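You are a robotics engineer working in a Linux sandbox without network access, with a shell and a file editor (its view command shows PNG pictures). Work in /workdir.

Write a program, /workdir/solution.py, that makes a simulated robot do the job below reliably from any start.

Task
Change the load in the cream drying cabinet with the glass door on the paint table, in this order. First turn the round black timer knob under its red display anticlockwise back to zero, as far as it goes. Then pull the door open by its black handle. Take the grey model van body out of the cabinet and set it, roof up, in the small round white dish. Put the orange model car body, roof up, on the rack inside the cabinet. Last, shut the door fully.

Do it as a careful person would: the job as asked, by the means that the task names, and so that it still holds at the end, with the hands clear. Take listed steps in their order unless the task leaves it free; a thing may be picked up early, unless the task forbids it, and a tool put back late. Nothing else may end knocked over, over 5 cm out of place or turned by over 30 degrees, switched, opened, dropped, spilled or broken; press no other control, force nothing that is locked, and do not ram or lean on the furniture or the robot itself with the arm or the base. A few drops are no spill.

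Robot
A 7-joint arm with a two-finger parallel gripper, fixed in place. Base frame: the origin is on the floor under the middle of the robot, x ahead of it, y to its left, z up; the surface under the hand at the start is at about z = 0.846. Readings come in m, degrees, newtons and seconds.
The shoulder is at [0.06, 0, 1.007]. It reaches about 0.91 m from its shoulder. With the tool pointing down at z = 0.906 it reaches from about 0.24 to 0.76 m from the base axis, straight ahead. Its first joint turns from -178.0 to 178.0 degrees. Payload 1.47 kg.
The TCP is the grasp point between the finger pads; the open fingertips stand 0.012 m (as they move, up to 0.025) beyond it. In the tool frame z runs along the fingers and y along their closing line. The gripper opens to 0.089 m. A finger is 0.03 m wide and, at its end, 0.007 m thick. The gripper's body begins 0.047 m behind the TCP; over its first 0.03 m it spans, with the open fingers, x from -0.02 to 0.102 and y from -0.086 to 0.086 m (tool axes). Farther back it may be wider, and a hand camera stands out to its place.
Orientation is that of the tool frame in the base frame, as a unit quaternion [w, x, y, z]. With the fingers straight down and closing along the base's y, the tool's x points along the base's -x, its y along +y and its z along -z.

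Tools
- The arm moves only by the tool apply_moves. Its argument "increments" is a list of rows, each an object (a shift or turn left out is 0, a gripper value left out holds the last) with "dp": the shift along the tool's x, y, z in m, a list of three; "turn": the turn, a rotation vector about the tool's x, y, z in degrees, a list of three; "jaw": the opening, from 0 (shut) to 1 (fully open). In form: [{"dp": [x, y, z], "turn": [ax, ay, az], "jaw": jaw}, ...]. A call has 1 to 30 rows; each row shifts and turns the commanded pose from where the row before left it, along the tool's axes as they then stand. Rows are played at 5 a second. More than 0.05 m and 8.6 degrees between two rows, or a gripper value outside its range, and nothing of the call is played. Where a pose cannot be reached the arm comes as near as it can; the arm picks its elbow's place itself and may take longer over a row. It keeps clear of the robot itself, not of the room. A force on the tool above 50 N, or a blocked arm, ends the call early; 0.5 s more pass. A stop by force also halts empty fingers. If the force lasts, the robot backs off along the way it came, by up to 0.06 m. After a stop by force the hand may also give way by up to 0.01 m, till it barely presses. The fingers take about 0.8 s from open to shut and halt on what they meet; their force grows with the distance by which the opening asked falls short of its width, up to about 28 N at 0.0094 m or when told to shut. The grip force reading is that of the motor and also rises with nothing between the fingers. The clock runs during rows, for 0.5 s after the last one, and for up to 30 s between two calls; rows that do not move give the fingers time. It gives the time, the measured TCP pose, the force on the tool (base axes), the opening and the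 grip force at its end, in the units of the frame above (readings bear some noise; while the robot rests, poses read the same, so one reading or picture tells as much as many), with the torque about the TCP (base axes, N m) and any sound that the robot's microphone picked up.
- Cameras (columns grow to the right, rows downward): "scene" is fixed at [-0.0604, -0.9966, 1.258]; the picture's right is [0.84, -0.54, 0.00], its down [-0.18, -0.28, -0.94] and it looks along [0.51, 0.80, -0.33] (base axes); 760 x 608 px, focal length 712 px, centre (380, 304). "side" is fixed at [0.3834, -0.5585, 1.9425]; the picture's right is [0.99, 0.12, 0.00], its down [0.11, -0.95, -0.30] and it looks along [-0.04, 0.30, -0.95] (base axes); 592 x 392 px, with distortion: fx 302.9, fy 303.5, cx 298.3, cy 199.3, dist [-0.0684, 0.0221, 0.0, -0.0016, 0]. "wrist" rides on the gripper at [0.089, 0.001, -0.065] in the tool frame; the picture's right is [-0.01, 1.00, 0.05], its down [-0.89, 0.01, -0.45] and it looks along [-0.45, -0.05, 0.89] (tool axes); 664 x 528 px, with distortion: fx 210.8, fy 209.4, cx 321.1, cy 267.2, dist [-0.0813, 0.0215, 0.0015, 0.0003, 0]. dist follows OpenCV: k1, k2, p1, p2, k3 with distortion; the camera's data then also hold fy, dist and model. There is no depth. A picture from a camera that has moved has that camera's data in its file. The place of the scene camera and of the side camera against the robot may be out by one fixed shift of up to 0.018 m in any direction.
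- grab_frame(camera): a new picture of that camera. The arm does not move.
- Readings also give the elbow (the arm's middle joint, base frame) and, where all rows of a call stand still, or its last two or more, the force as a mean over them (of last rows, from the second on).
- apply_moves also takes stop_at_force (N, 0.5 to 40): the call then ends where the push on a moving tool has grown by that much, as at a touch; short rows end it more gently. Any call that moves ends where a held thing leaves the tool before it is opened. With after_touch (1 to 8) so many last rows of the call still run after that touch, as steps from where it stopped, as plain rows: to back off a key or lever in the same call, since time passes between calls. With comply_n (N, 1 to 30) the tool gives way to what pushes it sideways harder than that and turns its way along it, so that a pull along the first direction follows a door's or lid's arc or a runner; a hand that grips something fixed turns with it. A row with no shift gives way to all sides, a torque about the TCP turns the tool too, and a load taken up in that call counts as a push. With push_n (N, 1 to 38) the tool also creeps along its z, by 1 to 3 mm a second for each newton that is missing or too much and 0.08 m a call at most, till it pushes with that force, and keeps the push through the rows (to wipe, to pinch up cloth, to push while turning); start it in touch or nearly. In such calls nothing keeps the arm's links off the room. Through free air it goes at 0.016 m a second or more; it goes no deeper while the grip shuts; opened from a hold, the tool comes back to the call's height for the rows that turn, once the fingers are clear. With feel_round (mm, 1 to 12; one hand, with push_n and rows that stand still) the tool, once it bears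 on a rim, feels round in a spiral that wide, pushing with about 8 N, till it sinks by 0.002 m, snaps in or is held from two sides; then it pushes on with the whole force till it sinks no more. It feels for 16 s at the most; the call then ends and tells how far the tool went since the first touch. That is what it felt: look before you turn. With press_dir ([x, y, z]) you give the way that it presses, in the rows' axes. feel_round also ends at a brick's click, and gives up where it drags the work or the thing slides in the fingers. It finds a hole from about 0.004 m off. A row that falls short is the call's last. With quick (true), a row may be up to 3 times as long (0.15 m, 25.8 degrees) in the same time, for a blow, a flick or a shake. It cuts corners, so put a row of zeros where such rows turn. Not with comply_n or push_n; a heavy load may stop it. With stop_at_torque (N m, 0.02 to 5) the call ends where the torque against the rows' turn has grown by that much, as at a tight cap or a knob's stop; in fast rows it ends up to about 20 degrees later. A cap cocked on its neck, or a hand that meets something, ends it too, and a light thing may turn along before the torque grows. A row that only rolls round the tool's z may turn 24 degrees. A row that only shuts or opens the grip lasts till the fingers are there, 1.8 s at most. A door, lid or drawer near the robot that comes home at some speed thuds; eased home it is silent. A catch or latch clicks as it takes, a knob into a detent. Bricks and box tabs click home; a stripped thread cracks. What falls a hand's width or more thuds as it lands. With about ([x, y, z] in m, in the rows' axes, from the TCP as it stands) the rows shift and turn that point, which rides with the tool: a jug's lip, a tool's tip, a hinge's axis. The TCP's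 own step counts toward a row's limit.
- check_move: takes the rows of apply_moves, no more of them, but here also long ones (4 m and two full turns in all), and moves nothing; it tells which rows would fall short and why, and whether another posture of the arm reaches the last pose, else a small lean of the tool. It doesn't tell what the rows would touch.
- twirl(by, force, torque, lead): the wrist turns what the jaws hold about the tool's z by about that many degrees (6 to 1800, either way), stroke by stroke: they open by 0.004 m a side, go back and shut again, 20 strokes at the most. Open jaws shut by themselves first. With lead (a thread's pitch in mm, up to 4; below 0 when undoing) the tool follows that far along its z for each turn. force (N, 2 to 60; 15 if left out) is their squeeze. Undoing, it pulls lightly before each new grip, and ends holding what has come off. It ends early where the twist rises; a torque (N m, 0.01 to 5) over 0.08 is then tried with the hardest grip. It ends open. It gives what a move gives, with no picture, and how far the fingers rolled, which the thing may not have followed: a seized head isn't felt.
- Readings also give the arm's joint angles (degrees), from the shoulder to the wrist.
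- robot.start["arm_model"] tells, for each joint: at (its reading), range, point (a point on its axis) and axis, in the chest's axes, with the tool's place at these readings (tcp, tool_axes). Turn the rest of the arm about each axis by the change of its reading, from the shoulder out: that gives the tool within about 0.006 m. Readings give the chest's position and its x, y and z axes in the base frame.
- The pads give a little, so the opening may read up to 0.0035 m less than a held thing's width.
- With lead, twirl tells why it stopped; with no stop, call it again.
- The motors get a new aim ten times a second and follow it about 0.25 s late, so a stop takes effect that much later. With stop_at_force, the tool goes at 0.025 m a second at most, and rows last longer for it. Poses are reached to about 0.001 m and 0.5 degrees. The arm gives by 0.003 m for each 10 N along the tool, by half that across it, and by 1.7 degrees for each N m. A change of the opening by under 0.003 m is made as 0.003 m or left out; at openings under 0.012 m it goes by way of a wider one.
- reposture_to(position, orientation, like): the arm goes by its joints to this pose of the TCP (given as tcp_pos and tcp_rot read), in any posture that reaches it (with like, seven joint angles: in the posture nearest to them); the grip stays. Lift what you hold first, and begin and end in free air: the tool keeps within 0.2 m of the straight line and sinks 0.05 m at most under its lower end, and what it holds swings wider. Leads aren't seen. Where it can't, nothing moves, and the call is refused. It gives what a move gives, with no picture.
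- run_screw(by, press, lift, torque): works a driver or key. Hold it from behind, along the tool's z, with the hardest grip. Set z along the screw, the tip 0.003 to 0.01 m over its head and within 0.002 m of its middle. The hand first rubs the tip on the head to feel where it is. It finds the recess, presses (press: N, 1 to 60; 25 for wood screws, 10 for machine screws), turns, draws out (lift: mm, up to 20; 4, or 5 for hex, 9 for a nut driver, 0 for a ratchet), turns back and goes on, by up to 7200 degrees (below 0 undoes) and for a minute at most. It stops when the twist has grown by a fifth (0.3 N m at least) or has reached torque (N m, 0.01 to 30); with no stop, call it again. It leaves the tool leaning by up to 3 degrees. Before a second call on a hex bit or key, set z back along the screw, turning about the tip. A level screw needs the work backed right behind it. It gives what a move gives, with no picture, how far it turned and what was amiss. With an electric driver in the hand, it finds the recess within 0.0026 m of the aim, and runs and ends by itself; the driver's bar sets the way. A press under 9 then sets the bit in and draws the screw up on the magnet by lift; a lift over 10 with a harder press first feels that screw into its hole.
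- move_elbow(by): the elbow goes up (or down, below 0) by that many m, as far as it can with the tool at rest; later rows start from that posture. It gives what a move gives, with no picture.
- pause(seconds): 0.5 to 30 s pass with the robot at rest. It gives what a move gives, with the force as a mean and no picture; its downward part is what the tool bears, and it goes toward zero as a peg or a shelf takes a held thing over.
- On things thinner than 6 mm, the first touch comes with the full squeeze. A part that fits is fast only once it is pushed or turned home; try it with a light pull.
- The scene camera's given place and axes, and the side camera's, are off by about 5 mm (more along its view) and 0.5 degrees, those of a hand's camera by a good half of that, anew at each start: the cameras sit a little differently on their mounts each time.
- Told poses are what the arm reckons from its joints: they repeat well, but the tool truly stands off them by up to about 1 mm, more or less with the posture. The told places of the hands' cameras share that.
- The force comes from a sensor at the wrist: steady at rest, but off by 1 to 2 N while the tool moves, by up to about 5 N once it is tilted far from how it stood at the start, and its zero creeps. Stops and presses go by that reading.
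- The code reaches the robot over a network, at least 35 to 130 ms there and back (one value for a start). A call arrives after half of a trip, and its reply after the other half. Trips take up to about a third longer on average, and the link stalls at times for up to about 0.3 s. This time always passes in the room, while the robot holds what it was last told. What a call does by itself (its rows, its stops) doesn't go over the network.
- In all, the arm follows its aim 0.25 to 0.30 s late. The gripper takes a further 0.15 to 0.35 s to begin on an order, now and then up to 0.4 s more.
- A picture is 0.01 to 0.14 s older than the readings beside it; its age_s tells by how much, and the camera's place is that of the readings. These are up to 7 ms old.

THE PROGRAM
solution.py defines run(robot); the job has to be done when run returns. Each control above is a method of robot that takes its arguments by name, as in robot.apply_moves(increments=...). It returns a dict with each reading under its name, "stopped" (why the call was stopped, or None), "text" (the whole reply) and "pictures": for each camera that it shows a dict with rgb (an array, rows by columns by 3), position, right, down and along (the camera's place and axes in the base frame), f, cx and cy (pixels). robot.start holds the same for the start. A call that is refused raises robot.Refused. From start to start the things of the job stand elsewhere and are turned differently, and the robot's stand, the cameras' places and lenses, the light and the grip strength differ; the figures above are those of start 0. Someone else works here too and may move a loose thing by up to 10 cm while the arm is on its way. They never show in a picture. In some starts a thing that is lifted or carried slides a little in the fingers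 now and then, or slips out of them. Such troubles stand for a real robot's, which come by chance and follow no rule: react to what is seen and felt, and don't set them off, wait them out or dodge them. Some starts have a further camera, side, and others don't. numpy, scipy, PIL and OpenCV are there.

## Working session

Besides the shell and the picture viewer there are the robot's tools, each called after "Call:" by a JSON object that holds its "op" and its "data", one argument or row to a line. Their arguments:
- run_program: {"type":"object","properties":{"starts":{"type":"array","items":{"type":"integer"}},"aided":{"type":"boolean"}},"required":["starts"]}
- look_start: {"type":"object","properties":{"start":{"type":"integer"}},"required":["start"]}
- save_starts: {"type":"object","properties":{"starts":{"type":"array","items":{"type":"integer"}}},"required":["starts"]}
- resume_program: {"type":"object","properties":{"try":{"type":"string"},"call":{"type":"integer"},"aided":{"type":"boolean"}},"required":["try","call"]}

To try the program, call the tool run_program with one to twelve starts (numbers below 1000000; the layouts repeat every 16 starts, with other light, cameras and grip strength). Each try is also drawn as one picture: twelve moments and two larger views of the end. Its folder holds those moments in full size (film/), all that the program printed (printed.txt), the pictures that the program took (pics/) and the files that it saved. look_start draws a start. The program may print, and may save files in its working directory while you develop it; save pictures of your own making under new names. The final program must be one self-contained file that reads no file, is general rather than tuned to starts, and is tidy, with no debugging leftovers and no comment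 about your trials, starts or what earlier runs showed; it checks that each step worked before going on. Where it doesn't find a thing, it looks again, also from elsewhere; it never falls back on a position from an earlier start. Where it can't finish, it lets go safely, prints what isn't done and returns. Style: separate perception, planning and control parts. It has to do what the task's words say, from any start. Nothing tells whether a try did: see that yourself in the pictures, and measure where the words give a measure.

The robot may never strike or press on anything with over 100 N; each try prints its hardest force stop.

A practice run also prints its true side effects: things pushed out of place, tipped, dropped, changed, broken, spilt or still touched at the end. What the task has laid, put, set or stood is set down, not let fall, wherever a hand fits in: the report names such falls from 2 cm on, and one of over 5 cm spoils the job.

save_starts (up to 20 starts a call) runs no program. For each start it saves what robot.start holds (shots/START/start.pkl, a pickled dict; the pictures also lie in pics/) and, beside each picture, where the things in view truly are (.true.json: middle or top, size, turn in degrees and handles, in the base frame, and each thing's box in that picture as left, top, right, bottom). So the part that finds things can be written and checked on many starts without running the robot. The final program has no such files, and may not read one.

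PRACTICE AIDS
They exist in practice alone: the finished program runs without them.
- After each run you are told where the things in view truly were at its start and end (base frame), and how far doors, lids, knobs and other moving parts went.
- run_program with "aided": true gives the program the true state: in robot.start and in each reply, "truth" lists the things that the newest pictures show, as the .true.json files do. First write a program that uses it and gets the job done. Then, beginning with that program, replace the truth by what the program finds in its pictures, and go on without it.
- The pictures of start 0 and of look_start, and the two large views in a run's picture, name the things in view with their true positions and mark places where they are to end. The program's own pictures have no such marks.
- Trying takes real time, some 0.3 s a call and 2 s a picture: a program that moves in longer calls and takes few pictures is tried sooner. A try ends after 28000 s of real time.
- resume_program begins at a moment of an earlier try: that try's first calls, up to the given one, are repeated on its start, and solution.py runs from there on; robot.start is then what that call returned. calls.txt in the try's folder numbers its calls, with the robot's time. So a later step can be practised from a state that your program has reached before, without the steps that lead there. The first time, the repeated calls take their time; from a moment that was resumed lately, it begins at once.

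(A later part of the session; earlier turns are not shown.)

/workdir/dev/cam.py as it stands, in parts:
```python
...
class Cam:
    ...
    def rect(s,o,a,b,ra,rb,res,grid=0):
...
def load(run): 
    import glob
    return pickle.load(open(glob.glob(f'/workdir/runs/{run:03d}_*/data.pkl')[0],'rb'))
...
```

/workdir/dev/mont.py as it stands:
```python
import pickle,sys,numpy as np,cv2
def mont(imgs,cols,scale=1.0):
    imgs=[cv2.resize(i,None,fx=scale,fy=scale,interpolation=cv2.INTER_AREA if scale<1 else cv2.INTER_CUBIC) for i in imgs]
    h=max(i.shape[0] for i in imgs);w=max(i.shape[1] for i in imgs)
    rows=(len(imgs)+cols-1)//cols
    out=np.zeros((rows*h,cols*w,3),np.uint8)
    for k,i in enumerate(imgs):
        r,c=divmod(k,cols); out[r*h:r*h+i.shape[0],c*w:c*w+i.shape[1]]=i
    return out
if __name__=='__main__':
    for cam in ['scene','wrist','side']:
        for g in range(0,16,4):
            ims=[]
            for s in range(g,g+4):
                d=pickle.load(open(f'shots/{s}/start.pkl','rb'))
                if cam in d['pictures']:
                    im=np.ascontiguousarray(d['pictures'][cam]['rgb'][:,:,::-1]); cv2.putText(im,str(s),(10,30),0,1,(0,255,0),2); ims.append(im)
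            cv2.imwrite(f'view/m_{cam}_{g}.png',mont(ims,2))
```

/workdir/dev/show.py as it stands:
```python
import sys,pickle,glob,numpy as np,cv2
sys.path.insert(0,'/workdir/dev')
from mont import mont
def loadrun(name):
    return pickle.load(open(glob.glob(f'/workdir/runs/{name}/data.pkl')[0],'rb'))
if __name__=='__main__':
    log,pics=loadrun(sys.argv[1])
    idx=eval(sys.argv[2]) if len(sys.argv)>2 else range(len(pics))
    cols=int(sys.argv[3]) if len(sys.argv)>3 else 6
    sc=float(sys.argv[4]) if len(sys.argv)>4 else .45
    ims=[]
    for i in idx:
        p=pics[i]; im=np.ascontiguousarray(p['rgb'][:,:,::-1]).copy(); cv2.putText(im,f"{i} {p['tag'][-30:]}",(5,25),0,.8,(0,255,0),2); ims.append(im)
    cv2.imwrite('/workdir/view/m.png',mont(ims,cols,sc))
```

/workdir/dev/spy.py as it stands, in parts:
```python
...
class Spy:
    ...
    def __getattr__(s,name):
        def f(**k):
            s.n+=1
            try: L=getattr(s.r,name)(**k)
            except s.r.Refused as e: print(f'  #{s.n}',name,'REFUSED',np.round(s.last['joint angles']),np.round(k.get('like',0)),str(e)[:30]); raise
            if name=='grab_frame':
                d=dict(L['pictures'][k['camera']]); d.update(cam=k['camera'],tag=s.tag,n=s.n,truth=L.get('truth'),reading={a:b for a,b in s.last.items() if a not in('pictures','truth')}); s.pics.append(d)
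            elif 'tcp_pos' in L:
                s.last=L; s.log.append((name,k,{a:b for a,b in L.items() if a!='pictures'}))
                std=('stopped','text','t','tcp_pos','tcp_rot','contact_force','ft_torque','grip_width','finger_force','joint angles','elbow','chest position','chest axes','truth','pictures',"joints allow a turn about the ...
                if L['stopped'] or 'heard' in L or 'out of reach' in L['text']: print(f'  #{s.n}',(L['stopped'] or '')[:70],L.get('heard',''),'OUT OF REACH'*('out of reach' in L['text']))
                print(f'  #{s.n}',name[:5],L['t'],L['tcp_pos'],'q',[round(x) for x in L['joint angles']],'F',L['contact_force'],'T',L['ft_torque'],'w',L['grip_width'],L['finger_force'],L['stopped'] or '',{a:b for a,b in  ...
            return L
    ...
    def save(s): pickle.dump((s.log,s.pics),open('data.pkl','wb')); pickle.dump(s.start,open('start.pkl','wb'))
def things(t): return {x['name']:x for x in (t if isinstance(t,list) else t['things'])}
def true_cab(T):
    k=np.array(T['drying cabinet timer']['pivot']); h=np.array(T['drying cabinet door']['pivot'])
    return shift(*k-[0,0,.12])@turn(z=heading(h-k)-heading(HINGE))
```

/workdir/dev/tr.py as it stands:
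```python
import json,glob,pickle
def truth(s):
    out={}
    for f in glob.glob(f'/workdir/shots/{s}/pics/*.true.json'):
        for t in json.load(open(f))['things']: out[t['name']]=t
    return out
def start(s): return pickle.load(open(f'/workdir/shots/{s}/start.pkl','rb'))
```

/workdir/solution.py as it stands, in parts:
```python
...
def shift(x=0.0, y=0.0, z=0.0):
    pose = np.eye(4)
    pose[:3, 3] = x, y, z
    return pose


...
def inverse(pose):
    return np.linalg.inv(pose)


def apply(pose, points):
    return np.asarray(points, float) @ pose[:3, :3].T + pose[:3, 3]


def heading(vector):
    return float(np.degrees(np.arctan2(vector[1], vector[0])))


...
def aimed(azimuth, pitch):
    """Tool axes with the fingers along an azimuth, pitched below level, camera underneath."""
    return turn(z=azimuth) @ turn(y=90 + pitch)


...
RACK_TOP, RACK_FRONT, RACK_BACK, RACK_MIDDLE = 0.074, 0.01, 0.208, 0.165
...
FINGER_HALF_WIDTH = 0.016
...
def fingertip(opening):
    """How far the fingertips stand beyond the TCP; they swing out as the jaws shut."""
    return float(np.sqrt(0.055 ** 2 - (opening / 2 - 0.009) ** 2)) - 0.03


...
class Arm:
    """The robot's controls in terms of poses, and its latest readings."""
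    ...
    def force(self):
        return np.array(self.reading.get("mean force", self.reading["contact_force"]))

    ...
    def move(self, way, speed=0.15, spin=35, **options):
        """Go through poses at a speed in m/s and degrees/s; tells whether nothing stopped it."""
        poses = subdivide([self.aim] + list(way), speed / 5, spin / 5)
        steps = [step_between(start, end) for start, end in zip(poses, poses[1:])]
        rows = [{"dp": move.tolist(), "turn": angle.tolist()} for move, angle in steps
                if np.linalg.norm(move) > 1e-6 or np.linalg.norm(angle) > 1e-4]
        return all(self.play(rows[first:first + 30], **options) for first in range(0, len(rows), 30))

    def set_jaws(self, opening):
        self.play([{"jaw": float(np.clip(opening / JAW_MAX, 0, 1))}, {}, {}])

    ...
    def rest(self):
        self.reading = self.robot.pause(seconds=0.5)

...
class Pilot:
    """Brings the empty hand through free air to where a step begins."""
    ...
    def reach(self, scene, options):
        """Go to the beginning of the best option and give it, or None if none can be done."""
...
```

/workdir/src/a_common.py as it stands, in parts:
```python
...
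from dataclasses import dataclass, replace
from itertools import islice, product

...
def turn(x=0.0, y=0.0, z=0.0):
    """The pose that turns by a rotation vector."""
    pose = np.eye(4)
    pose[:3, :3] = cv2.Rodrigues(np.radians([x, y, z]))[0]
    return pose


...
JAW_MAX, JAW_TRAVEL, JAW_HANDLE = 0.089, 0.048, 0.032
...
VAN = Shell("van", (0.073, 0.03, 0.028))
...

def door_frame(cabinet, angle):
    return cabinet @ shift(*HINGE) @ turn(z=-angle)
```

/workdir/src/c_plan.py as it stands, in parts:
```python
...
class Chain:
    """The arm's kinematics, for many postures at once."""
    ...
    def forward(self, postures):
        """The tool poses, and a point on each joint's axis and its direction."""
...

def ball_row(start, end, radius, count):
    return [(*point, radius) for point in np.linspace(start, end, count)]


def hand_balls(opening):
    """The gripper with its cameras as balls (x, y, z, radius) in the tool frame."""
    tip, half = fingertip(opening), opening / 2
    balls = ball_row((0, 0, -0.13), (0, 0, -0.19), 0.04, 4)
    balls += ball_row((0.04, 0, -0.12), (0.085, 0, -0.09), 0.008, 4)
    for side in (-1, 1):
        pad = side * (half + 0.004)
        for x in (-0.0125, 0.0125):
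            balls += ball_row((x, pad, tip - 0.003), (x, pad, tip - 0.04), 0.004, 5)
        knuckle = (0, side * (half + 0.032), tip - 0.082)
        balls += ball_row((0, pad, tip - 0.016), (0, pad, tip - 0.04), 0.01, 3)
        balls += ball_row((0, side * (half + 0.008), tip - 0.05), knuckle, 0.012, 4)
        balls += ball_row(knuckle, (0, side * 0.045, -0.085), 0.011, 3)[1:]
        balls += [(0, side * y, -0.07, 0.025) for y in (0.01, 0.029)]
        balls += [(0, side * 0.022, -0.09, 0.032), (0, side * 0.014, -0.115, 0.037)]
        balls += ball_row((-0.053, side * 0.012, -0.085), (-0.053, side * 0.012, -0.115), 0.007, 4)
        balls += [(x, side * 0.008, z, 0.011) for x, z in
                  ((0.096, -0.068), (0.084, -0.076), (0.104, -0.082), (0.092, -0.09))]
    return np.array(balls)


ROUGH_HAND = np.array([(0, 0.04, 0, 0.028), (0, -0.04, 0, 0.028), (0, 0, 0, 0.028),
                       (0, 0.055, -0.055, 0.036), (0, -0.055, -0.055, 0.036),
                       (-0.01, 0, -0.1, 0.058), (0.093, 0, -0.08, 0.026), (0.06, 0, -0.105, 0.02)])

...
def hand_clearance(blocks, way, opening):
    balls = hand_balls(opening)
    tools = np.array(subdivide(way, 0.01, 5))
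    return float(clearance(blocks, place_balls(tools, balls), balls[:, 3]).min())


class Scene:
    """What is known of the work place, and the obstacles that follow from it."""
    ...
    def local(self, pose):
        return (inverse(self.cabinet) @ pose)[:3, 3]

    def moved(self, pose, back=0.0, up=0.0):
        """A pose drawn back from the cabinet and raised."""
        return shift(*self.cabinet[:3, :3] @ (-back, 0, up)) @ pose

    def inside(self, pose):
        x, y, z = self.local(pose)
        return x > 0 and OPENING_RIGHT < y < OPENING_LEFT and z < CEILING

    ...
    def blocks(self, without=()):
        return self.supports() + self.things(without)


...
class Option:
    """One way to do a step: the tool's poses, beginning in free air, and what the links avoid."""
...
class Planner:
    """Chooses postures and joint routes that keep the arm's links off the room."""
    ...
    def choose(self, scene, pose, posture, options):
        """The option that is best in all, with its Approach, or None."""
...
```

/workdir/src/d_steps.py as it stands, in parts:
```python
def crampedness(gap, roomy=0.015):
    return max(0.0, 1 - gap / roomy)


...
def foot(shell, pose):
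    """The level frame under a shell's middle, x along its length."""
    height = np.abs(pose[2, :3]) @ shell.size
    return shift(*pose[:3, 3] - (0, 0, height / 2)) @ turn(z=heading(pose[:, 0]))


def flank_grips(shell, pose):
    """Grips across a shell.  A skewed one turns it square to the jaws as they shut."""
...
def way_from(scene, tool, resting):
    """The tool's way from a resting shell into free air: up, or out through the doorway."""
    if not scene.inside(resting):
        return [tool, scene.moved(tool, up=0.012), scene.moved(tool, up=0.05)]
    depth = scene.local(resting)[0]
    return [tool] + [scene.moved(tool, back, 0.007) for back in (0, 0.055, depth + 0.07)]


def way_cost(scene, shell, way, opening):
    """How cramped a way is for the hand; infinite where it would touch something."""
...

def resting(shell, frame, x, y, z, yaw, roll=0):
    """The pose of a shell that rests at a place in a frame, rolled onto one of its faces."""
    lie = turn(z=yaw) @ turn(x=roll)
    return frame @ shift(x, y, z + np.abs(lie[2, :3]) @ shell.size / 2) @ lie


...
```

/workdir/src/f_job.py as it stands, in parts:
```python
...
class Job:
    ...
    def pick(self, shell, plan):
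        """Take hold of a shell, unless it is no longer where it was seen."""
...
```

```bash
cd /workdir && cat > dev/e5.py <<'EOF'
def run(robot):
    R=Spy(robot); st=pickle.load(open('/workdir/runs/007_start109/start.pkl','rb'))
    ch=Chain(st); arm=Arm(R,ch); pilot=Pilot(arm,Planner(ch)); cab=true_cab(things(st['truth'])); sc=Scene(cab); sc.door=92.2
    def show():
        T=things(R.grab_frame(camera='wrist')['truth']); t=T.get('primed van body shell')
        print(sc.local(arm.pose).round(4),(arm.force@cab[:3,:3]).round(1),arm.reading['stopped'] and 'STOP',t and (apply(inverse(cab),t['centre']).round(3).tolist(),round(t['yaw']-heading(cab[:,0])),t['tilt']))
    opts=[]
    for az,pitch in product((0,-20,-30,-40),(25,32,40)):
        p=cab@shift(.065,.069,RACK_TOP+.028)@aimed(az,pitch)@shift(-FINGER_HALF_WIDTH,0,-fingertip(0))
        q=shift(*cab[:3,:3]@(-.025,.05,0))@p
        way=[sc.moved(p,.12,.01),sc.moved(p,0,.01),p,q,sc.moved(q,0,.01),sc.moved(q,.1,.01)]
        g=hand_clearance(sc.blocks(),way,0); print(az,pitch,round(g,4),end='; ')
        if g>.003: opts.append(Option(crampedness(g),way,sc.blocks()))
    o=pilot.reach(sc,opts); arm.set_jaws(0); arm.move(o.way[1:2],speed=.08); arm.rest(); show()
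    arm.move([sc.moved(o.way[2],0,-.005)],speed=.006,stop_at_force=3); arm.rest(); show()
    d=(o.way[3]-o.way[2])[:3,3]
    for i in range(5): arm.move([shift(*d/5)@arm.aim],speed=.02); show()
    arm.move(o.way[4:],speed=.06); show(); R.save()
EOF
cat src/{a,c,d,e}_*.py dev/spy.py dev/e5.py > solution.py
```

```text
(no output)
```

Call:
{"op": "resume_program", "data": {
  "try": "runs/007_start109",
  "call": 79,
  "aided": true
}}

```text
start 109: the program crashed; ended at 142 s after 1 calls; force stops 0; side effects: none; picture: runs/009_start109/film.png
truly, at the start (base frame, m): drying cabinet timer middle [0.283, -0.604, 0.963], turned to 60.0 degrees (shut 0.0, open 100.0); drying cabinet door middle [0.399, -0.479, 0.968], turned to 11.8 degrees (shut 0.0, open 110.0); primed van body shell middle [0.42, -0.56, 0.931], turned -52.0 degrees; decal dish middle [0.021, -0.554, 0.858], turned -108.0 degrees; wagon body shell middle [0.068, -0.414, 0.852], turned 37.0 degrees; drying cabinet rack top [0.474, -0.581, 0.917], turned -142.0 degrees; drying cabinet start button middle [0.274, -0.62, 0.893], slid to -0.0 (shut 0.0, open 0.002); drying cabinet middle [0.455, -0.621, 0.96], turned -142.0 degrees; bare race car body shell middle [0.533, -0.103, 0.85], turned -32.0 degrees
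truly, at the end (base frame, m): drying cabinet timer middle [0.283, -0.604, 0.963], turned to 0.2 degrees (shut 0.0, open 100.0); drying cabinet door middle [0.432, -0.317, 0.968], turned to 92.2 degrees (shut 0.0, open 110.0); primed van body shell middle [0.39, -0.627, 0.931], turned -52.0 degrees; decal dish middle [0.021, -0.554, 0.858], turned -108.0 degrees; wagon body shell middle [0.068, -0.414, 0.852], turned 37.0 degrees; drying cabinet rack top [0.474, -0.581, 0.917], turned -142.0 degrees; drying cabinet start button middle [0.274, -0.62, 0.893], slid to -0.0 (shut 0.0, open 0.002); drying cabinet middle [0.455, -0.621, 0.96], turned -142.0 degrees; drying cabinet cord middle [0.446, -0.815, 0.963]; drying cabinet plug middle [0.455, -0.832, 1.143], turned -142.0 degrees; ultrasonic bath middle [0.159, -0.827, 0.915], turned -142.0 degrees; tank relief valve middle [0.695, -0.336, 0.915], slid to -0.0 (shut 0.0, open 0.008); ultrasonic start button middle [0.062, -0.791, 0.888], slid to -0.0 (shut 0.0, open 0.002); paint jar middle [0.576, -0.695, 1.29], turned -168.0 degrees; paint jar middle [0.502, -0.767, 1.29], turned -149.0 degrees
truly, parts that move: drying cabinet timer turns from 0 (shut) to 100 (open) degrees: 60 at the start, 0.2 to 60.1 on the way, 0.2 at the end; drying cabinet door turns from 0 (shut) to 110 (open) degrees: 11.8 at the start, 11.8 to 92.2 on the way, 92.2 at the end; drying cabinet start button slides from 0 (shut) to 2 (open) mm: -0 at the start, -0 to -0 on the way, -0 at the end; tank relief valve slides from 0 (shut) to 8 (open) mm: -0 at the start, -0 to -0 on the way, -0 at the end; ultrasonic start button slides from 0 (shut) to 2 (open) mm: -0 at the start, -0 to -0 on the way, -0 at the end; airbrush trigger slides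 from 0 (shut) to 4 (open) mm: -0 at the start, -0 to -0 on the way, -0 at the end; compressor switch turns from -12 (shut) to 12 (open) degrees: -12 at the start, -12 to -12 on the way, -12 at the end; compressor fan turns from 0 (shut) to 360 (open) degrees: 0 at the start, 0 to 0 on the way, 0 at the end
0 25 -0.012; 0 32 -0.0185; 0 40 -0.0281; -20 25 -0.0057; -20 32 -0.0134; -20 40 -0.0146; -30 25 -0.0096; -30 32 -0.0134; -30 40 -0.0229; -40 25 -0.0123; -40 32 -0.0134; -40 40 -0.0288; Traceback (most recent call last):
  File "<frozen runpy>", line 203, in _run_module_as_main
  File "<frozen runpy>", line 88, in _run_code
  File "solution.py", line 868, in run
    o=pilot.reach(sc,opts); arm.set_jaws(0); arm.move(o.way[1:2],speed=.08); arm.rest(); show()
                                                      ^^^^^
AttributeError: 'NoneType' object has no attribute 'way'
```

```bash
cd /workdir && cat > dev/t5.py <<'EOF'
import sys,time
for f in ['src/a_common.py','src/c_plan.py','src/d_steps.py','dev/spy.py']: exec(open('/workdir/'+f).read())
cab=np.eye(4); sc=Scene(cab); sc.door=92
print('grasp map: best cost')
for u in (.04,.06,.08,.1,.12,.14):
    row=[]
    for v in (.065,.075,.085,.095,.11,.135,.2,.22,.235,.25):
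        pose=resting(VAN,cab,u,v,RACK_TOP,180); sc.shells[VAN]=pose; best=(np.inf,None)
        for g in sorted(flank_grips(VAN,pose),key=lambda g:g.cost):
            if g.pick[0,2]<0 or g.cost>best[0]: continue
            c=g.cost+way_cost(sc,VAN,way_from(sc,g.pick,pose),g.opening)
            if c<best[0]: best=(c,g)
        row.append('   --   ' if best[1] is None else '%.1f/%2.0f/%2.0f'%(best[0],np.degrees(np.arcsin(-best[1].pick[2,2])),abs(heading(best[1].pick[:,2]))))
    print(u,*row,sep=' | ')
del sc.shells[VAN]
for u,v in ((.04,.062),(.065,.069),(.09,.075),(.12,.1),(.13,.135)):
    res=[]
    for az,pitch,roll in product((0,-10,-20,-30,-40),(5,12,20,28),range(0,360,30)):
        R=aimed(az,pitch)@turn(z=roll); c=np.array([(x*.015,y*.007,fingertip(0)) for x in(-1,1) for y in (-1,1)]); c=c[np.argmin(apply(R,c)[:,2])]
        p=shift(u,v,RACK_TOP+.028)@R@shift(*-c)
        res.append((round(hand_clearance(sc.blocks(),[sc.moved(p,.12,.006),sc.moved(p,0,.006),p],0),4),az,pitch,roll))
    print(u,v,sorted(res)[::-1][:7])
EOF
cd dev; OMP_NUM_THREADS=1 python3 t5.py
```

```text
grasp map: best cost
0.04 |    --    |    --    | 2.8/22/34 | 0.3/22/ 0 | 0.0/22/ 0 | 0.0/22/ 0 | 0.0/22/ 0 | 0.9/22/18 | 1.8/22/34 |    --   
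0.06 |    --    |    --    | 2.8/22/34 | 0.9/22/18 | 0.3/22/ 0 | 0.0/22/ 0 | 0.0/22/ 0 | 0.9/22/18 | 1.8/22/34 |    --   
0.08 |    --    |    --    | 2.8/22/34 | 1.3/22/18 | 0.9/22/18 | 0.0/22/ 0 | 0.0/22/ 0 | 0.9/22/18 | 2.0/22/34 |    --   
0.1 |    --    |    --    | 3.1/22/34 | 2.0/22/18 | 1.2/22/18 | 0.2/22/ 0 | 0.2/22/ 0 | 1.2/22/18 | 2.7/22/34 |    --   
0.12 |    --    |    --    |    --    |    --    | 1.9/22/18 | 0.5/22/ 0 | 0.5/22/ 0 | 1.9/22/18 |    --    |    --   
0.14 |    --    |    --    |    --    |    --    |    --    |    --    |    --    |    --    |    --    |    --   
0.04 0.062 [(0.0142, -30, 12, 0), (0.0141, -20, 12, 0), (0.0135, -40, 12, 0), (0.0132, -20, 20, 0), (0.0123, -30, 20, 0), (0.0121, -10, 12, 0), (0.0118, -40, 5, 300)]
0.065 0.069 [(0.0178, -20, 12, 0), (0.0171, -10, 5, 300), (0.0171, -10, 5, 120), (0.0171, -20, 12, 300), (0.0166, -20, 20, 300), (0.0145, -40, 12, 330), (0.0142, -30, 12, 300)]
0.09 0.075 [(0.0124, -30, 12, 330), (0.0121, -20, 12, 330), (0.0115, -20, 20, 300), (0.0113, -20, 12, 300), (0.0113, -30, 12, 300), (0.0113, -40, 12, 300), (0.0112, -40, 12, 330)]
0.12 0.1 [(0.0113, -40, 12, 240), (0.01, -10, 12, 120), (0.01, -20, 12, 120), (0.01, -30, 12, 120), (0.0097, -20, 20, 90), (0.0096, -30, 20, 90), (0.0094, -40, 20, 270)]
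0.13 0.135 [(0.01, 0, 12, 120), (0.01, -10, 12, 120), (0.01, -20, 12, 240), (0.01, -30, 12, 240), (0.0096, 0, 20, 90), (0.0096, -10, 20, 90), (0.0096, -20, 20, 90)]
```

```bash
cd /workdir && python3 - <<'EOF'
s=open('dev/e5.py').read()
s=s.replace("product((0,-20,-30,-40),(25,32,40))","product((-10,-20,-30),(12,18))").replace("print(az,pitch,round(g,4),end='; ')","")
open('dev/e5.py','w').write(s)
EOF
cat src/{a,c,d,e}_*.py dev/spy.py dev/e5.py > solution.py
```

```text
(no output)
```

Call:
{"op": "resume_program", "data": {
  "try": "runs/007_start109",
  "call": 79,
  "aided": true
}}

```text
start 109: the program ran to its end; ended at 172 s after 25 calls; force stops 0; side effects: none; picture: runs/010_start109/film.png
truly, at the start (base frame, m): drying cabinet timer middle [0.283, -0.604, 0.963], turned to 60.0 degrees (shut 0.0, open 100.0); drying cabinet door middle [0.399, -0.479, 0.968], turned to 11.8 degrees (shut 0.0, open 110.0); primed van body shell middle [0.42, -0.56, 0.931], turned -52.0 degrees; decal dish middle [0.021, -0.554, 0.858], turned -108.0 degrees; wagon body shell middle [0.068, -0.414, 0.852], turned 37.0 degrees; drying cabinet rack top [0.474, -0.581, 0.917], turned -142.0 degrees; drying cabinet start button middle [0.274, -0.62, 0.893], slid to -0.0 (shut 0.0, open 0.002); drying cabinet middle [0.455, -0.621, 0.96], turned -142.0 degrees; bare race car body shell middle [0.533, -0.103, 0.85], turned -32.0 degrees
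truly, at the end (base frame, m): drying cabinet timer middle [0.283, -0.604, 0.963], turned to 0.2 degrees (shut 0.0, open 100.0); drying cabinet door middle [0.432, -0.317, 0.968], turned to 92.2 degrees (shut 0.0, open 110.0); primed van body shell middle [0.391, -0.627, 0.931], turned -52.0 degrees; decal dish middle [0.021, -0.554, 0.858], turned -108.0 degrees; wagon body shell middle [0.068, -0.414, 0.852], turned 37.0 degrees; drying cabinet rack top [0.474, -0.581, 0.917], turned -142.0 degrees; drying cabinet start button middle [0.274, -0.62, 0.893], slid to -0.0 (shut 0.0, open 0.002); drying cabinet middle [0.455, -0.621, 0.96], turned -142.0 degrees; drying cabinet cord middle [0.446, -0.815, 0.963]; tank relief valve middle [0.695, -0.336, 0.915], slid to -0.0 (shut 0.0, open 0.008); drying cabinet plug middle [0.455, -0.832, 1.143], turned -142.0 degrees; ultrasonic bath middle [0.159, -0.827, 0.915], turned -142.0 degrees; ultrasonic start button middle [0.062, -0.791, 0.888], slid to -0.0 (shut 0.0, open 0.002); bare race car body shell middle [0.533, -0.103, 0.85], turned -32.0 degrees; paint jar middle [0.576, -0.695, 1.29], turned -168.0 degrees
truly, parts that move: drying cabinet timer turns from 0 (shut) to 100 (open) degrees: 60 at the start, 0.2 to 60 on the way, 0.2 at the end; drying cabinet door turns from 0 (shut) to 110 (open) degrees: 11.8 at the start, 11.8 to 92.2 on the way, 92.2 at the end; drying cabinet start button slides from 0 (shut) to 2 (open) mm: -0 at the start, -0 to -0 on the way, -0 at the end; tank relief valve slides from 0 (shut) to 8 (open) mm: -0 at the start, -0 to -0 on the way, -0 at the end; ultrasonic start button slides from 0 (shut) to 2 (open) mm: -0 at the start, -0 to -0 on the way, -0 at the end
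[0.0449 0.075  0.1352] [-9.   1.8  2.1] None ([0.075, 0.069, 0.088], 0, 0)
  #11 stopped in row 4: the force on the tool changed by as much as was aske  
[0.0457 0.0761 0.134 ] [-6.2  2.6  0.6] None ([0.076, 0.07, 0.088], 0, 0)
[0.0431 0.0854 0.1346] [-0.7  0.6  0.4] None ([0.076, 0.07, 0.088], 0, 0)
[0.0381 0.0952 0.1351] [-0.7  0.6  0.6] None ([0.076, 0.07, 0.088], 0, 0)
[0.0325 0.105  0.1359] [-0.8  0.5  0.4] None ([0.076, 0.07, 0.088], 0, 0)
[0.0275 0.1148 0.1358] [-0.7  0.7  0.4] None ([0.076, 0.07, 0.088], 0, 0)
[0.0227 0.1243 0.1354] [-0.4  0.6  0.5] None ([0.076, 0.07, 0.088], 0, 0)
[-0.0756  0.1227  0.1363] [-0.6  0.7  0.7] None ([0.076, 0.07, 0.088], 0, 0)
```

```bash
cd /workdir && cut -c1-140 runs/010_start109/calls.log | head -12; python3 - <<'EOF'
import sys; sys.path.insert(0,'dev')
for f in ['src/a_common.py','src/c_plan.py','src/d_steps.py','dev/spy.py']: exec(open('/workdir/'+f).read())
from show import *
log,pics=loadrun('010_start109'); st=pickle.load(open('runs/007_start109/start.pkl','rb')); cab=true_cab(things(st['truth']))
r=pics[0]['reading']; P=shift(*r['tcp_pos']); P[:3,:3]=Rotation.from_quat(np.roll(r['tcp_rot'],-1)).as_matrix()
r2=pics[3]['reading']
print((inverse(cab)@P).round(3)); F=(np.array(r['contact_force'])-r2['contact_force'])@P[:3,:3]; T=(np.array(r['ft_torque'])-r2['ft_torque'])@P[:3,:3]; print(F,T); p=np.cross(F,T)/(F@F); print(p,apply(inverse(cab)@P,p))
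import glob
f=sorted(glob.glob('runs/010_start109/film/*')); print(f[:14])
cv2.imwrite('view/m.png',mont([pics[0]['rgb'][:,:,::-1],cv2.imread(f[7])],2))
EOF
```

```text
  #1 repos 144.4 [0.2577, -0.5561, 1.2274] q [-91, -14, 21, 123, 19, 3, 30] F [-0.3, 0.9, 0.6] T [0.04, 0.03, 0.0] w 0.0477 0.0   dq 0.8
  #2 repos 147.9 [0.3025, -0.5059, 1.2488] q [-110, -18, 31, 112, -115, -11, -57] F [0.1, 1.2, 0.6] T [0.05, 0.03, -0.06] w 0.0477 0.1   dq 
  #3 repos 148.8 [0.3027, -0.5058, 1.2487] q [-110, -18, 31, 112, -115, -11, -57] F [0.2, 1.3, 0.5] T [0.04, 0.03, -0.07] w 0.0477 0.1   dq 
  #4 repos 149.8 [0.3027, -0.5058, 1.2487] q [-110, -18, 31, 112, -115, -11, -57] F [0.2, 1.2, 0.3] T [0.02, 0.02, -0.07] w 0.0477 0.1   dq 
  #5 repos 151.1 [0.3024, -0.506, 1.2491] q [-112, -18, 34, 108, -128, -11, -42] F [0.1, 1.2, 0.6] T [0.04, 0.05, -0.07] w 0.0477 0.0   dq 3
  #6 apply 154.4 [0.3038, -0.5073, 0.9783] q [-74, -1, 11, 134, -160, 26, -14] F [0.2, 1.1, 0.5] T [0.02, 0.05, -0.08] w 0.0477 0.1   
  #7 apply 156.5 [0.3037, -0.5072, 0.9779] q [-74, -1, 11, 134, -160, 26, -15] F [0.1, 1.1, 0.6] T [0.04, 0.05, -0.06] w 0.0 21.6  {'mean fo
  #8 apply 158.7 [0.3757, -0.5999, 0.9782] q [-75, 19, 15, 110, -148, 24, -31] F [-5.0, 10.0, 2.8] T [-0.08, 0.11, -0.44] w 0.0 22.4   
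  #9 pause 159.8 [0.3757, -0.5999, 0.9782] q [-75, 19, 15, 110, -148, 24, -31] F [-4.2, 8.3, 2.1] T [-0.07, 0.07, -0.35] w 0.0 21.5  {'mean 
  #11 apply 161.4 [0.3771, -0.5999, 0.9769] q [-75, 19, 15, 110, -149, 24, -30] F [0.2, 3.9, -0.3] T [-0.01, 0.02, -0.22] w 0.0 22.0 stopped
  #12 pause 162.5 [0.3771, -0.5998, 0.977] q [-75, 19, 15, 110, -149, 24, -30] F [-2.4, 7.0, 0.8] T [-0.05, 0.04, -0.33] w 0.0 22.0  {'mean 
  #14 apply 163.8 [0.3828, -0.592, 0.9776] q [-74, 18, 15, 111, -148, 24, -30] F [0.0, 0.9, 0.4] T [0.02, 0.02, -0.04] w 0.0 22.0   
[[-0.289  0.354  0.89   0.045]
 [ 0.11   0.935 -0.336  0.075]
 [-0.951  0.001 -0.309  0.135]
 [ 0.     0.     0.     1.   ]]
[ 1.14289162 -1.77433234 -8.37827808] [ 0.31587539 -0.08350549  0.03081514]
[-0.0101046  -0.03592378  0.00622947] [0.0407034  0.03816117 0.14286242]
['runs/010_start109/film/00_140s.png', 'runs/010_start109/film/01_140s.png', 'runs/010_start109/film/02_148s.png', 'runs/010_start109/film/03_148s.png', 'runs/010_start109/film/04_148s.png', 'runs/010_start109/film/05_156s.png', 'runs/010_start109/film/06_156s.png', 'runs/010_start109/film/07_165s.png', 'runs/010_start109/film/08_165s.png', 'runs/010_start109/film/09_165s.png', 'runs/010_start109/film/10_172s.png', 'runs/010_start109/film/11_172s.png']
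```

View /workdir/view/m.png

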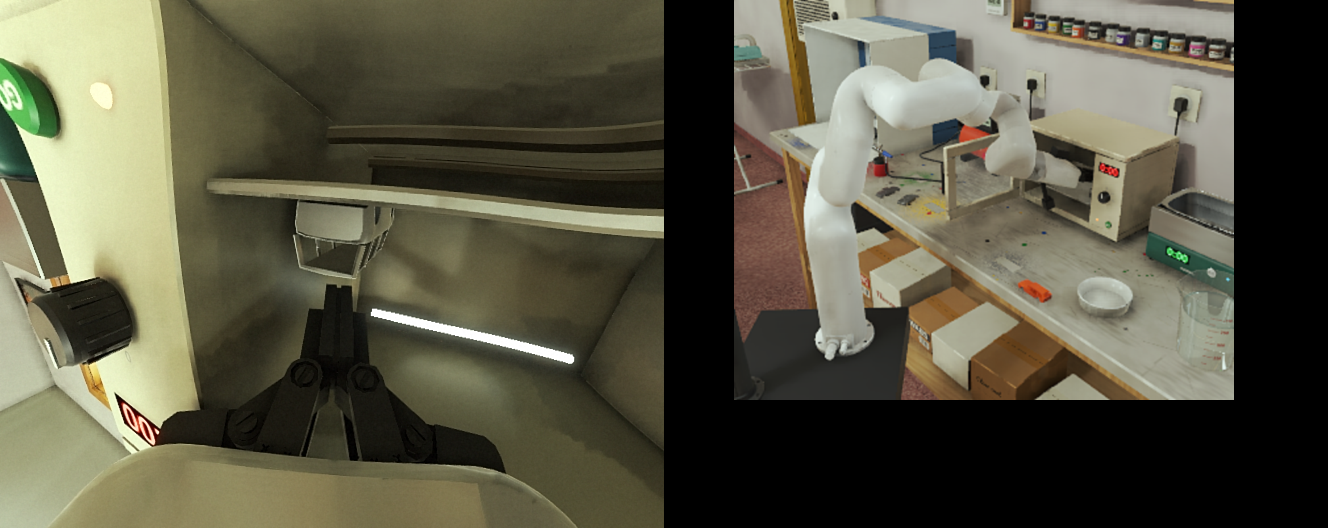

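```bash
cd /workdir && python3 - <<'EOF'
s=open('src/c_plan.py').read()
old=s[s.index('def ball_row'):s.index('ROUGH_HAND')]
new='''def ball_row(start, end, radius, count):
    return [(*point, radius) for point in np.linspace(start, end, count)]


@lru_cache(maxsize=None)
def hand_balls(opening):
    """The gripper with its cameras as balls (x, y, z, radius) in the tool frame."""
    tip, half = fingertip(opening), opening / 2
    knuckle = shift(0, 0.035, -0.091) @ turn(x=-np.degrees(np.arcsin((half - 0.009) / 0.055)))
    side = ball_row((0, half + 0.006, tip - 0.018), (0, half + 0.01, tip - 0.04), 0.009, 3)
    for x in (-1, 1):
        side += ball_row((x * 0.0125, half + 0.004, tip - 0.003),
                         (x * 0.0125, half + 0.004, tip - 0.04), 0.004, 5)
        side += ball_row((x * 0.009, half + 0.011, tip - 0.044),
                         (x * 0.007, half + 0.026, tip - 0.061), 0.01, 3)
        side += ball_row(*apply(knuckle, [(x * 0.005, 0.014, 0.046), (x * 0.005, 0.008, 0.012)]),
                         0.011, 4)
    side += [(0, y, -0.07, 0.025) for y in (0.01, 0.029)]
    side += [(0, 0.022, -0.09, 0.032), (0, 0.014, -0.115, 0.037)]
    side += ball_row((-0.053, 0.012, -0.085), (-0.053, 0.012, -0.115), 0.007, 4)
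    side += [(x, 0.008, z, 0.011) for x, z in
             ((0.096, -0.068), (0.084, -0.076), (0.104, -0.082), (0.092, -0.09))]
    middle = (ball_row((0, 0, -0.13), (0, 0, -0.19), 0.04, 4)
              + ball_row((0.04, 0, -0.12), (0.085, 0, -0.09), 0.008, 4))
    return np.vstack([middle, side, np.multiply(side, (1, -1, 1, 1))])


'''
s=s.replace(old,'')
open('src/c_plan.py','w').write(s)
s=open('src/a_common.py').read()
s=s.replace('def door_frame',new+'def door_frame').replace('from itertools','from functools import lru_cache\nfrom itertools')
open('src/a_common.py','w').write(s)
import sys; sys.path.insert(0,'dev')
from cam import Cam
for f in ['src/a_common.py','dev/spy.py']: exec(open('/workdir/'+f).read())
from show import *
def pose(r):
    P=shift(*r['tcp_pos']); P[:3,:3]=Rotation.from_quat(np.roll(r['tcp_rot'],-1)).as_matrix(); return P
log,pics=loadrun('010_start109'); st=pickle.load(open('runs/007_start109/start.pkl','rb')); l2,p2=loadrun('007_start109'); l3,p3=loadrun('007_start108')
ims=[]
for d,r in ((pics[-1],pics[-1]['reading']),(p3[25],p3[25]['reading']),(p2[0],p2[0]['reading']),(st['pictures']['wrist'],st)):
    P=pose(r); c=Cam(d); im=c.rect(apply(P,(0.01,0,0)),P[:3,1],P[:3,2],(-.1,.1),(.04,-.09),.0003,.02)
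    im=(255*(im/255.)**.55).astype(np.uint8)
    for x,y,z,rad in hand_balls(r['grip_width']):
        if 0<=x<.02 and y>0: cv2.circle(im,(int((y+.1)/.0003),int((.04-z)/.0003)),int(rad/.0003),(0,0,255),1)
    ims.append(im)
cv2.imwrite('view/m.png',mont(ims,2))
EOF
```

```text
(no output)
```

View /workdir/view/m.png

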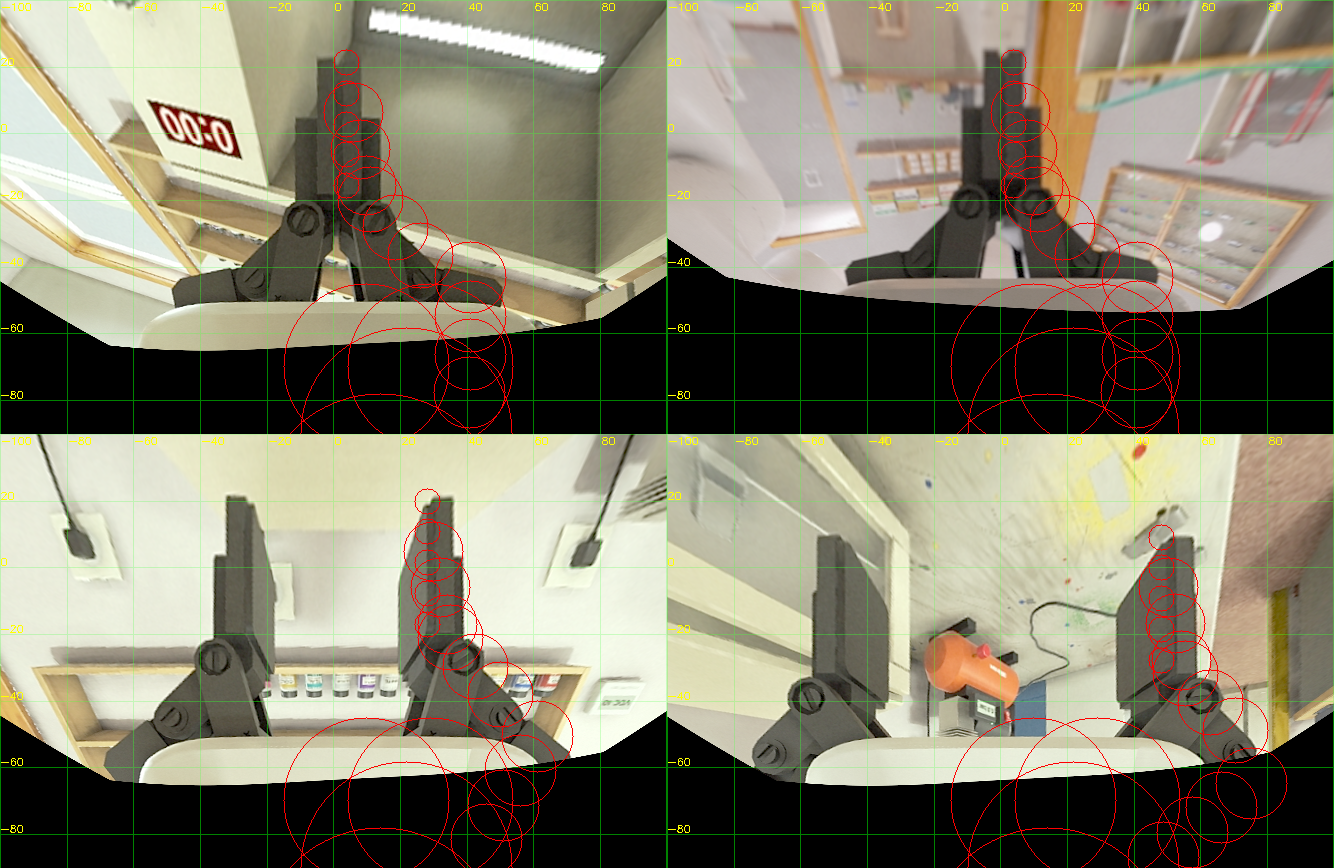

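```bash
cd /workdir && sed -i 's/(x \* 0.005, 0.014, 0.046)/(x * 0.005, 0.015, 0.047)/' src/a_common.py
python3 - <<'EOF'
s=open('dev/e5.py').read()
s=s.replace("product((-10,-20,-30),(12,18))","product((-20,-30,-40),(12,18))").replace("shift(.065,.069","shift(.062,.072")
open('dev/e5.py','w').write(s)
EOF
cat src/{a,c,d,e}_*.py dev/spy.py dev/e5.py > solution.py; cd dev; OMP_NUM_THREADS=1 python3 t5.py
```

```text
grasp map: best cost
0.04 |    --    |    --    | 2.8/22/34 | 0.7/22/ 0 | 0.2/22/ 0 | 0.0/22/ 0 | 0.3/22/ 0 | 1.2/22/18 | 1.8/22/34 |    --   
0.06 |    --    |    --    | 2.8/22/34 | 1.3/22/18 | 0.7/22/ 0 | 0.0/22/ 0 | 0.3/22/ 0 | 1.3/22/18 | 1.8/22/34 |    --   
0.08 |    --    |    --    | 2.8/22/34 | 1.9/22/34 | 1.0/22/18 | 0.0/22/ 0 | 0.3/22/ 0 | 1.3/22/18 | 2.0/22/34 |    --   
0.1 |    --    |    --    | 3.1/22/34 | 2.7/22/34 | 1.4/22/18 | 0.2/22/ 0 | 0.4/22/ 0 | 1.5/22/18 | 2.7/22/34 |    --   
0.12 |    --    |    --    |    --    |    --    | 1.9/22/18 | 0.5/22/ 0 | 0.8/22/ 0 | 1.9/22/18 |    --    |    --   
0.14 |    --    |    --    |    --    |    --    |    --    |    --    |    --    |    --    |    --    |    --   
0.04 0.062 [(0.0142, -30, 12, 0), (0.0135, -40, 12, 0), (0.0134, -20, 12, 0), (0.0123, -30, 20, 0), (0.0116, -20, 5, 0), (0.0116, -30, 5, 0), (0.0116, -40, 5, 0)]
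0.065 0.069 [(0.0145, -40, 12, 330), (0.0139, -20, 20, 300), (0.0139, -30, 20, 300), (0.0137, -30, 5, 330), (0.0136, -30, 12, 0), (0.0132, -40, 5, 330), (0.012, -40, 20, 300)]
0.09 0.075 [(0.0124, -30, 12, 330), (0.0115, -20, 20, 300), (0.0112, -40, 12, 330), (0.0078, -30, 5, 330), (0.0076, -30, 20, 300), (0.006, -10, 12, 120), (0.006, -20, 12, 300)]
0.12 0.1 [(0.0067, -20, 20, 90), (0.0067, -30, 20, 90), (0.0067, -40, 20, 270), (0.0067, -40, 20, 90), (0.006, -10, 12, 120), (0.006, -20, 12, 120), (0.006, -30, 12, 120)]
0.13 0.135 [(0.0067, 0, 20, 90), (0.0067, -10, 20, 90), (0.0067, -20, 20, 90), (0.0067, -30, 20, 270), (0.0067, -30, 20, 90), (0.006, 0, 12, 120), (0.006, -10, 12, 120)]
```

Call:
{"op": "resume_program", "data": {
  "try": "runs/007_start109",
  "call": 79,
  "aided": true
}}

```text
start 109: the program crashed; ended at 143 s after 1 calls; force stops 0; side effects: none; picture: runs/011_start109/film.png
truly, at the start (base frame, m): drying cabinet timer middle [0.283, -0.604, 0.963], turned to 60.0 degrees (shut 0.0, open 100.0); drying cabinet door middle [0.399, -0.479, 0.968], turned to 11.8 degrees (shut 0.0, open 110.0); primed van body shell middle [0.42, -0.56, 0.931], turned -52.0 degrees; decal dish middle [0.021, -0.554, 0.858], turned -108.0 degrees; wagon body shell middle [0.068, -0.414, 0.852], turned 37.0 degrees; drying cabinet rack top [0.474, -0.581, 0.917], turned -142.0 degrees; drying cabinet start button middle [0.274, -0.62, 0.893], slid to -0.0 (shut 0.0, open 0.002); drying cabinet middle [0.455, -0.621, 0.96], turned -142.0 degrees; bare race car body shell middle [0.533, -0.103, 0.85], turned -32.0 degrees
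truly, at the end (base frame, m): drying cabinet timer middle [0.283, -0.604, 0.963], turned to 0.2 degrees (shut 0.0, open 100.0); drying cabinet door middle [0.432, -0.317, 0.968], turned to 92.2 degrees (shut 0.0, open 110.0); primed van body shell middle [0.39, -0.627, 0.931], turned -52.0 degrees; decal dish middle [0.021, -0.554, 0.858], turned -108.0 degrees; wagon body shell middle [0.068, -0.414, 0.852], turned 37.0 degrees; drying cabinet rack top [0.474, -0.581, 0.917], turned -142.0 degrees; drying cabinet start button middle [0.274, -0.62, 0.893], slid to -0.0 (shut 0.0, open 0.002); drying cabinet middle [0.455, -0.621, 0.96], turned -142.0 degrees; drying cabinet cord middle [0.446, -0.815, 0.963]; drying cabinet plug middle [0.455, -0.832, 1.143], turned -142.0 degrees; ultrasonic bath middle [0.159, -0.827, 0.915], turned -142.0 degrees; tank relief valve middle [0.695, -0.336, 0.915], slid to -0.0 (shut 0.0, open 0.008); ultrasonic start button middle [0.062, -0.791, 0.888], slid to -0.0 (shut 0.0, open 0.002); paint jar middle [0.576, -0.695, 1.29], turned -168.0 degrees; paint jar middle [0.502, -0.767, 1.29], turned -149.0 degrees
truly, parts that move: drying cabinet timer turns from 0 (shut) to 100 (open) degrees: 60 at the start, 0.2 to 60 on the way, 0.2 at the end; drying cabinet door turns from 0 (shut) to 110 (open) degrees: 11.8 at the start, 11.8 to 92.2 on the way, 92.2 at the end; drying cabinet start button slides from 0 (shut) to 2 (open) mm: -0 at the start, -0 to -0 on the way, -0 at the end; tank relief valve slides from 0 (shut) to 8 (open) mm: -0 at the start, -0 to -0 on the way, -0 at the end; ultrasonic start button slides from 0 (shut) to 2 (open) mm: -0 at the start, -0 to -0 on the way, -0 at the end
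Traceback (most recent call last):
  File "solution.py", line 871, in run
    o=pilot.reach(sc,opts); arm.set_jaws(0); arm.move(o.way[1:2],speed=.08); arm.rest(); show()
                                                      ^^^^^
AttributeError: 'NoneType' object has no attribute 'way'
```

```bash
cd /workdir && python3 - <<'EOF'
s=open('src/d_steps.py').read()
new='''def drag_options(scene, shell, slide):
    """Ways to set the shut fingertips on a shell and draw it along by a level vector."""
    pose, options = scene.shells[shell], []
    base, blocks = foot(shell, pose), scene.blocks([shell])
    corners = np.array(list(product((-0.015, 0.015), (-0.007, 0.007), [fingertip(0)])))
    pitches = (10, 18, 26) if scene.inside(pose) else (50, 70)
    for offset, azimuth, pitch, roll in product((-0.01, 0.01), range(-36, 37, 12), pitches,
                                                range(0, 360, 30)):
        axes = aimed(heading(scene.cabinet[:, 0]) + azimuth, pitch) @ turn(z=roll)
        heights = apply(axes, corners)[:, 2]
        lowest = corners[heights < heights.min() + 1e-4].mean(axis=0)
        spot = apply(base, (offset, 0, 2 * (pose[2, 3] - base[2, 3])))
        touch = shift(*spot) @ axes @ shift(*-lowest)
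        if hand_clearance(blocks, [touch], 0) < 0.003:
            continue
        way = way_from(scene, touch, pose)[::-1]
        way += way_from(scene, shift(*slide) @ touch, shift(*slide) @ pose)
        gap = min(hand_clearance(blocks, way, 0), hand_clearance(blocks, way[:1], JAW_TRAVEL))
        if gap > 0.003:
            options.append(Option(crampedness(gap, 0.012), way, blocks))
    return options


def resting('''
s=s.replace('def resting(',new)
open('src/d_steps.py','w').write(s)
EOF
cat > dev/t6.py <<'EOF'
import sys,time
for f in ['src/a_common.py','src/c_plan.py','src/d_steps.py','dev/spy.py']: exec(open('/workdir/'+f).read())
import tr
for s in (0,3,5,8,13):
    st=tr.start(s); T=tr.truth(s); cab=true_cab(T); sc=Scene(cab); sc.door=92; P=Planner(Chain(st)); now=np.radians(st['joint angles']); out=[]
    for u,v in ((.04,.062),(.075,.069),(.1,.075),(.125,.1),(.14,.135)):
        sc.shells[VAN]=resting(VAN,cab,u,v,RACK_TOP,180); t=time.time()
        o=drag_options(sc,VAN,cab[:3,:3]@(min(0,.06-u),.115-v,0)); c=P.choose(sc,P.chain.forward(now[None])[0][0],now,o)
        if c: L=inverse(cab)@c[0].way[0]
        out.append(f"{len(o)} {time.time()-t:.0f}s "+('NONE' if c is None else f"az{heading(L[:,2]):.0f} p{np.degrees(np.arcsin(-L[2,2])):.0f} xz{L[2,0]:.1f} o{c[0].cost:.1f} a{c[1].cost:.1f}"))
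    print(s,*out,sep=' | ')
EOF
cd dev; OMP_NUM_THREADS=1 python3 t6.py
```

```text
0 | 60 3s az-12 p10 xz-0.5 o0.2 a1.5 | 45 3s az-12 p26 xz-0.0 o0.4 a1.1 | 24 3s az-12 p18 xz-0.0 o0.7 a1.7 | 25 3s az-12 p18 xz-0.5 o0.5 a1.4 | 25 3s az-0 p18 xz-0.0 o0.7 a1.0
3 | 60 2s az-12 p18 xz0.5 o0.2 a1.3 | 45 3s az-12 p26 xz-0.0 o0.4 a1.2 | 24 3s az-24 p18 xz-0.5 o0.0 a2.0 | 25 2s az-12 p18 xz-0.5 o0.5 a1.3 | 25 3s az-0 p18 xz-0.5 o0.5 a1.4
5 | 60 2s az-12 p10 xz0.5 o0.2 a0.8 | 45 3s az-24 p26 xz-0.0 o0.4 a1.1 | 24 1s az-24 p18 xz-0.5 o0.0 a1.5 | 25 2s az-24 p18 xz-0.5 o0.5 a1.1 | 25 3s az-12 p18 xz-0.5 o0.5 a1.2
8 | 60 2s az-24 p26 xz-0.4 o0.2 a1.0 | 45 1s az-24 p18 xz-0.5 o0.0 a1.1 | 24 1s az-24 p18 xz-0.5 o0.0 a1.3 | 25 2s az-24 p18 xz-0.5 o0.3 a1.2 | 25 2s az-12 p18 xz-0.5 o0.5 a0.9
13 | 60 2s az-24 p10 xz0.5 o0.1 a1.2 | 45 3s az-24 p18 xz-0.5 o0.0 a1.5 | 24 2s az-24 p18 xz-0.5 o0.0 a1.6 | 25 3s az-24 p18 xz-0.5 o0.5 a1.3 | 25 2s az0 p18 xz-0.5 o0.5 a1.1
```

```bash
cd /workdir && python3 - <<'EOF'
s=open('dev/e5.py').read()
a=s.index('    opts=[]')
s=s[:a]+'''    sc.shells[VAN]=resting(VAN,cab,.08,.069,RACK_TOP,180); d=cab[:3,:3]@(-.02,.046,0)
    o=pilot.reach(sc,drag_options(sc,VAN,d)); arm.set_jaws(0); arm.move(o.way[1:3],speed=.08,stop_at_force=4); arm.rest(); show()
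    arm.move([sc.moved(o.way[3],0,-.005)],speed=.006,stop_at_force=3); arm.rest(); show()
    for i in range(5): arm.move([shift(*d/5)@arm.aim],speed=.02); show()
    arm.move(o.way[5:],speed=.06); show(); R.save()
'''
open('dev/e5.py','w').write(s)
EOF
cat src/{a,c,d,e}_*.py dev/spy.py dev/e5.py > solution.py
```

```text
(no output)
```

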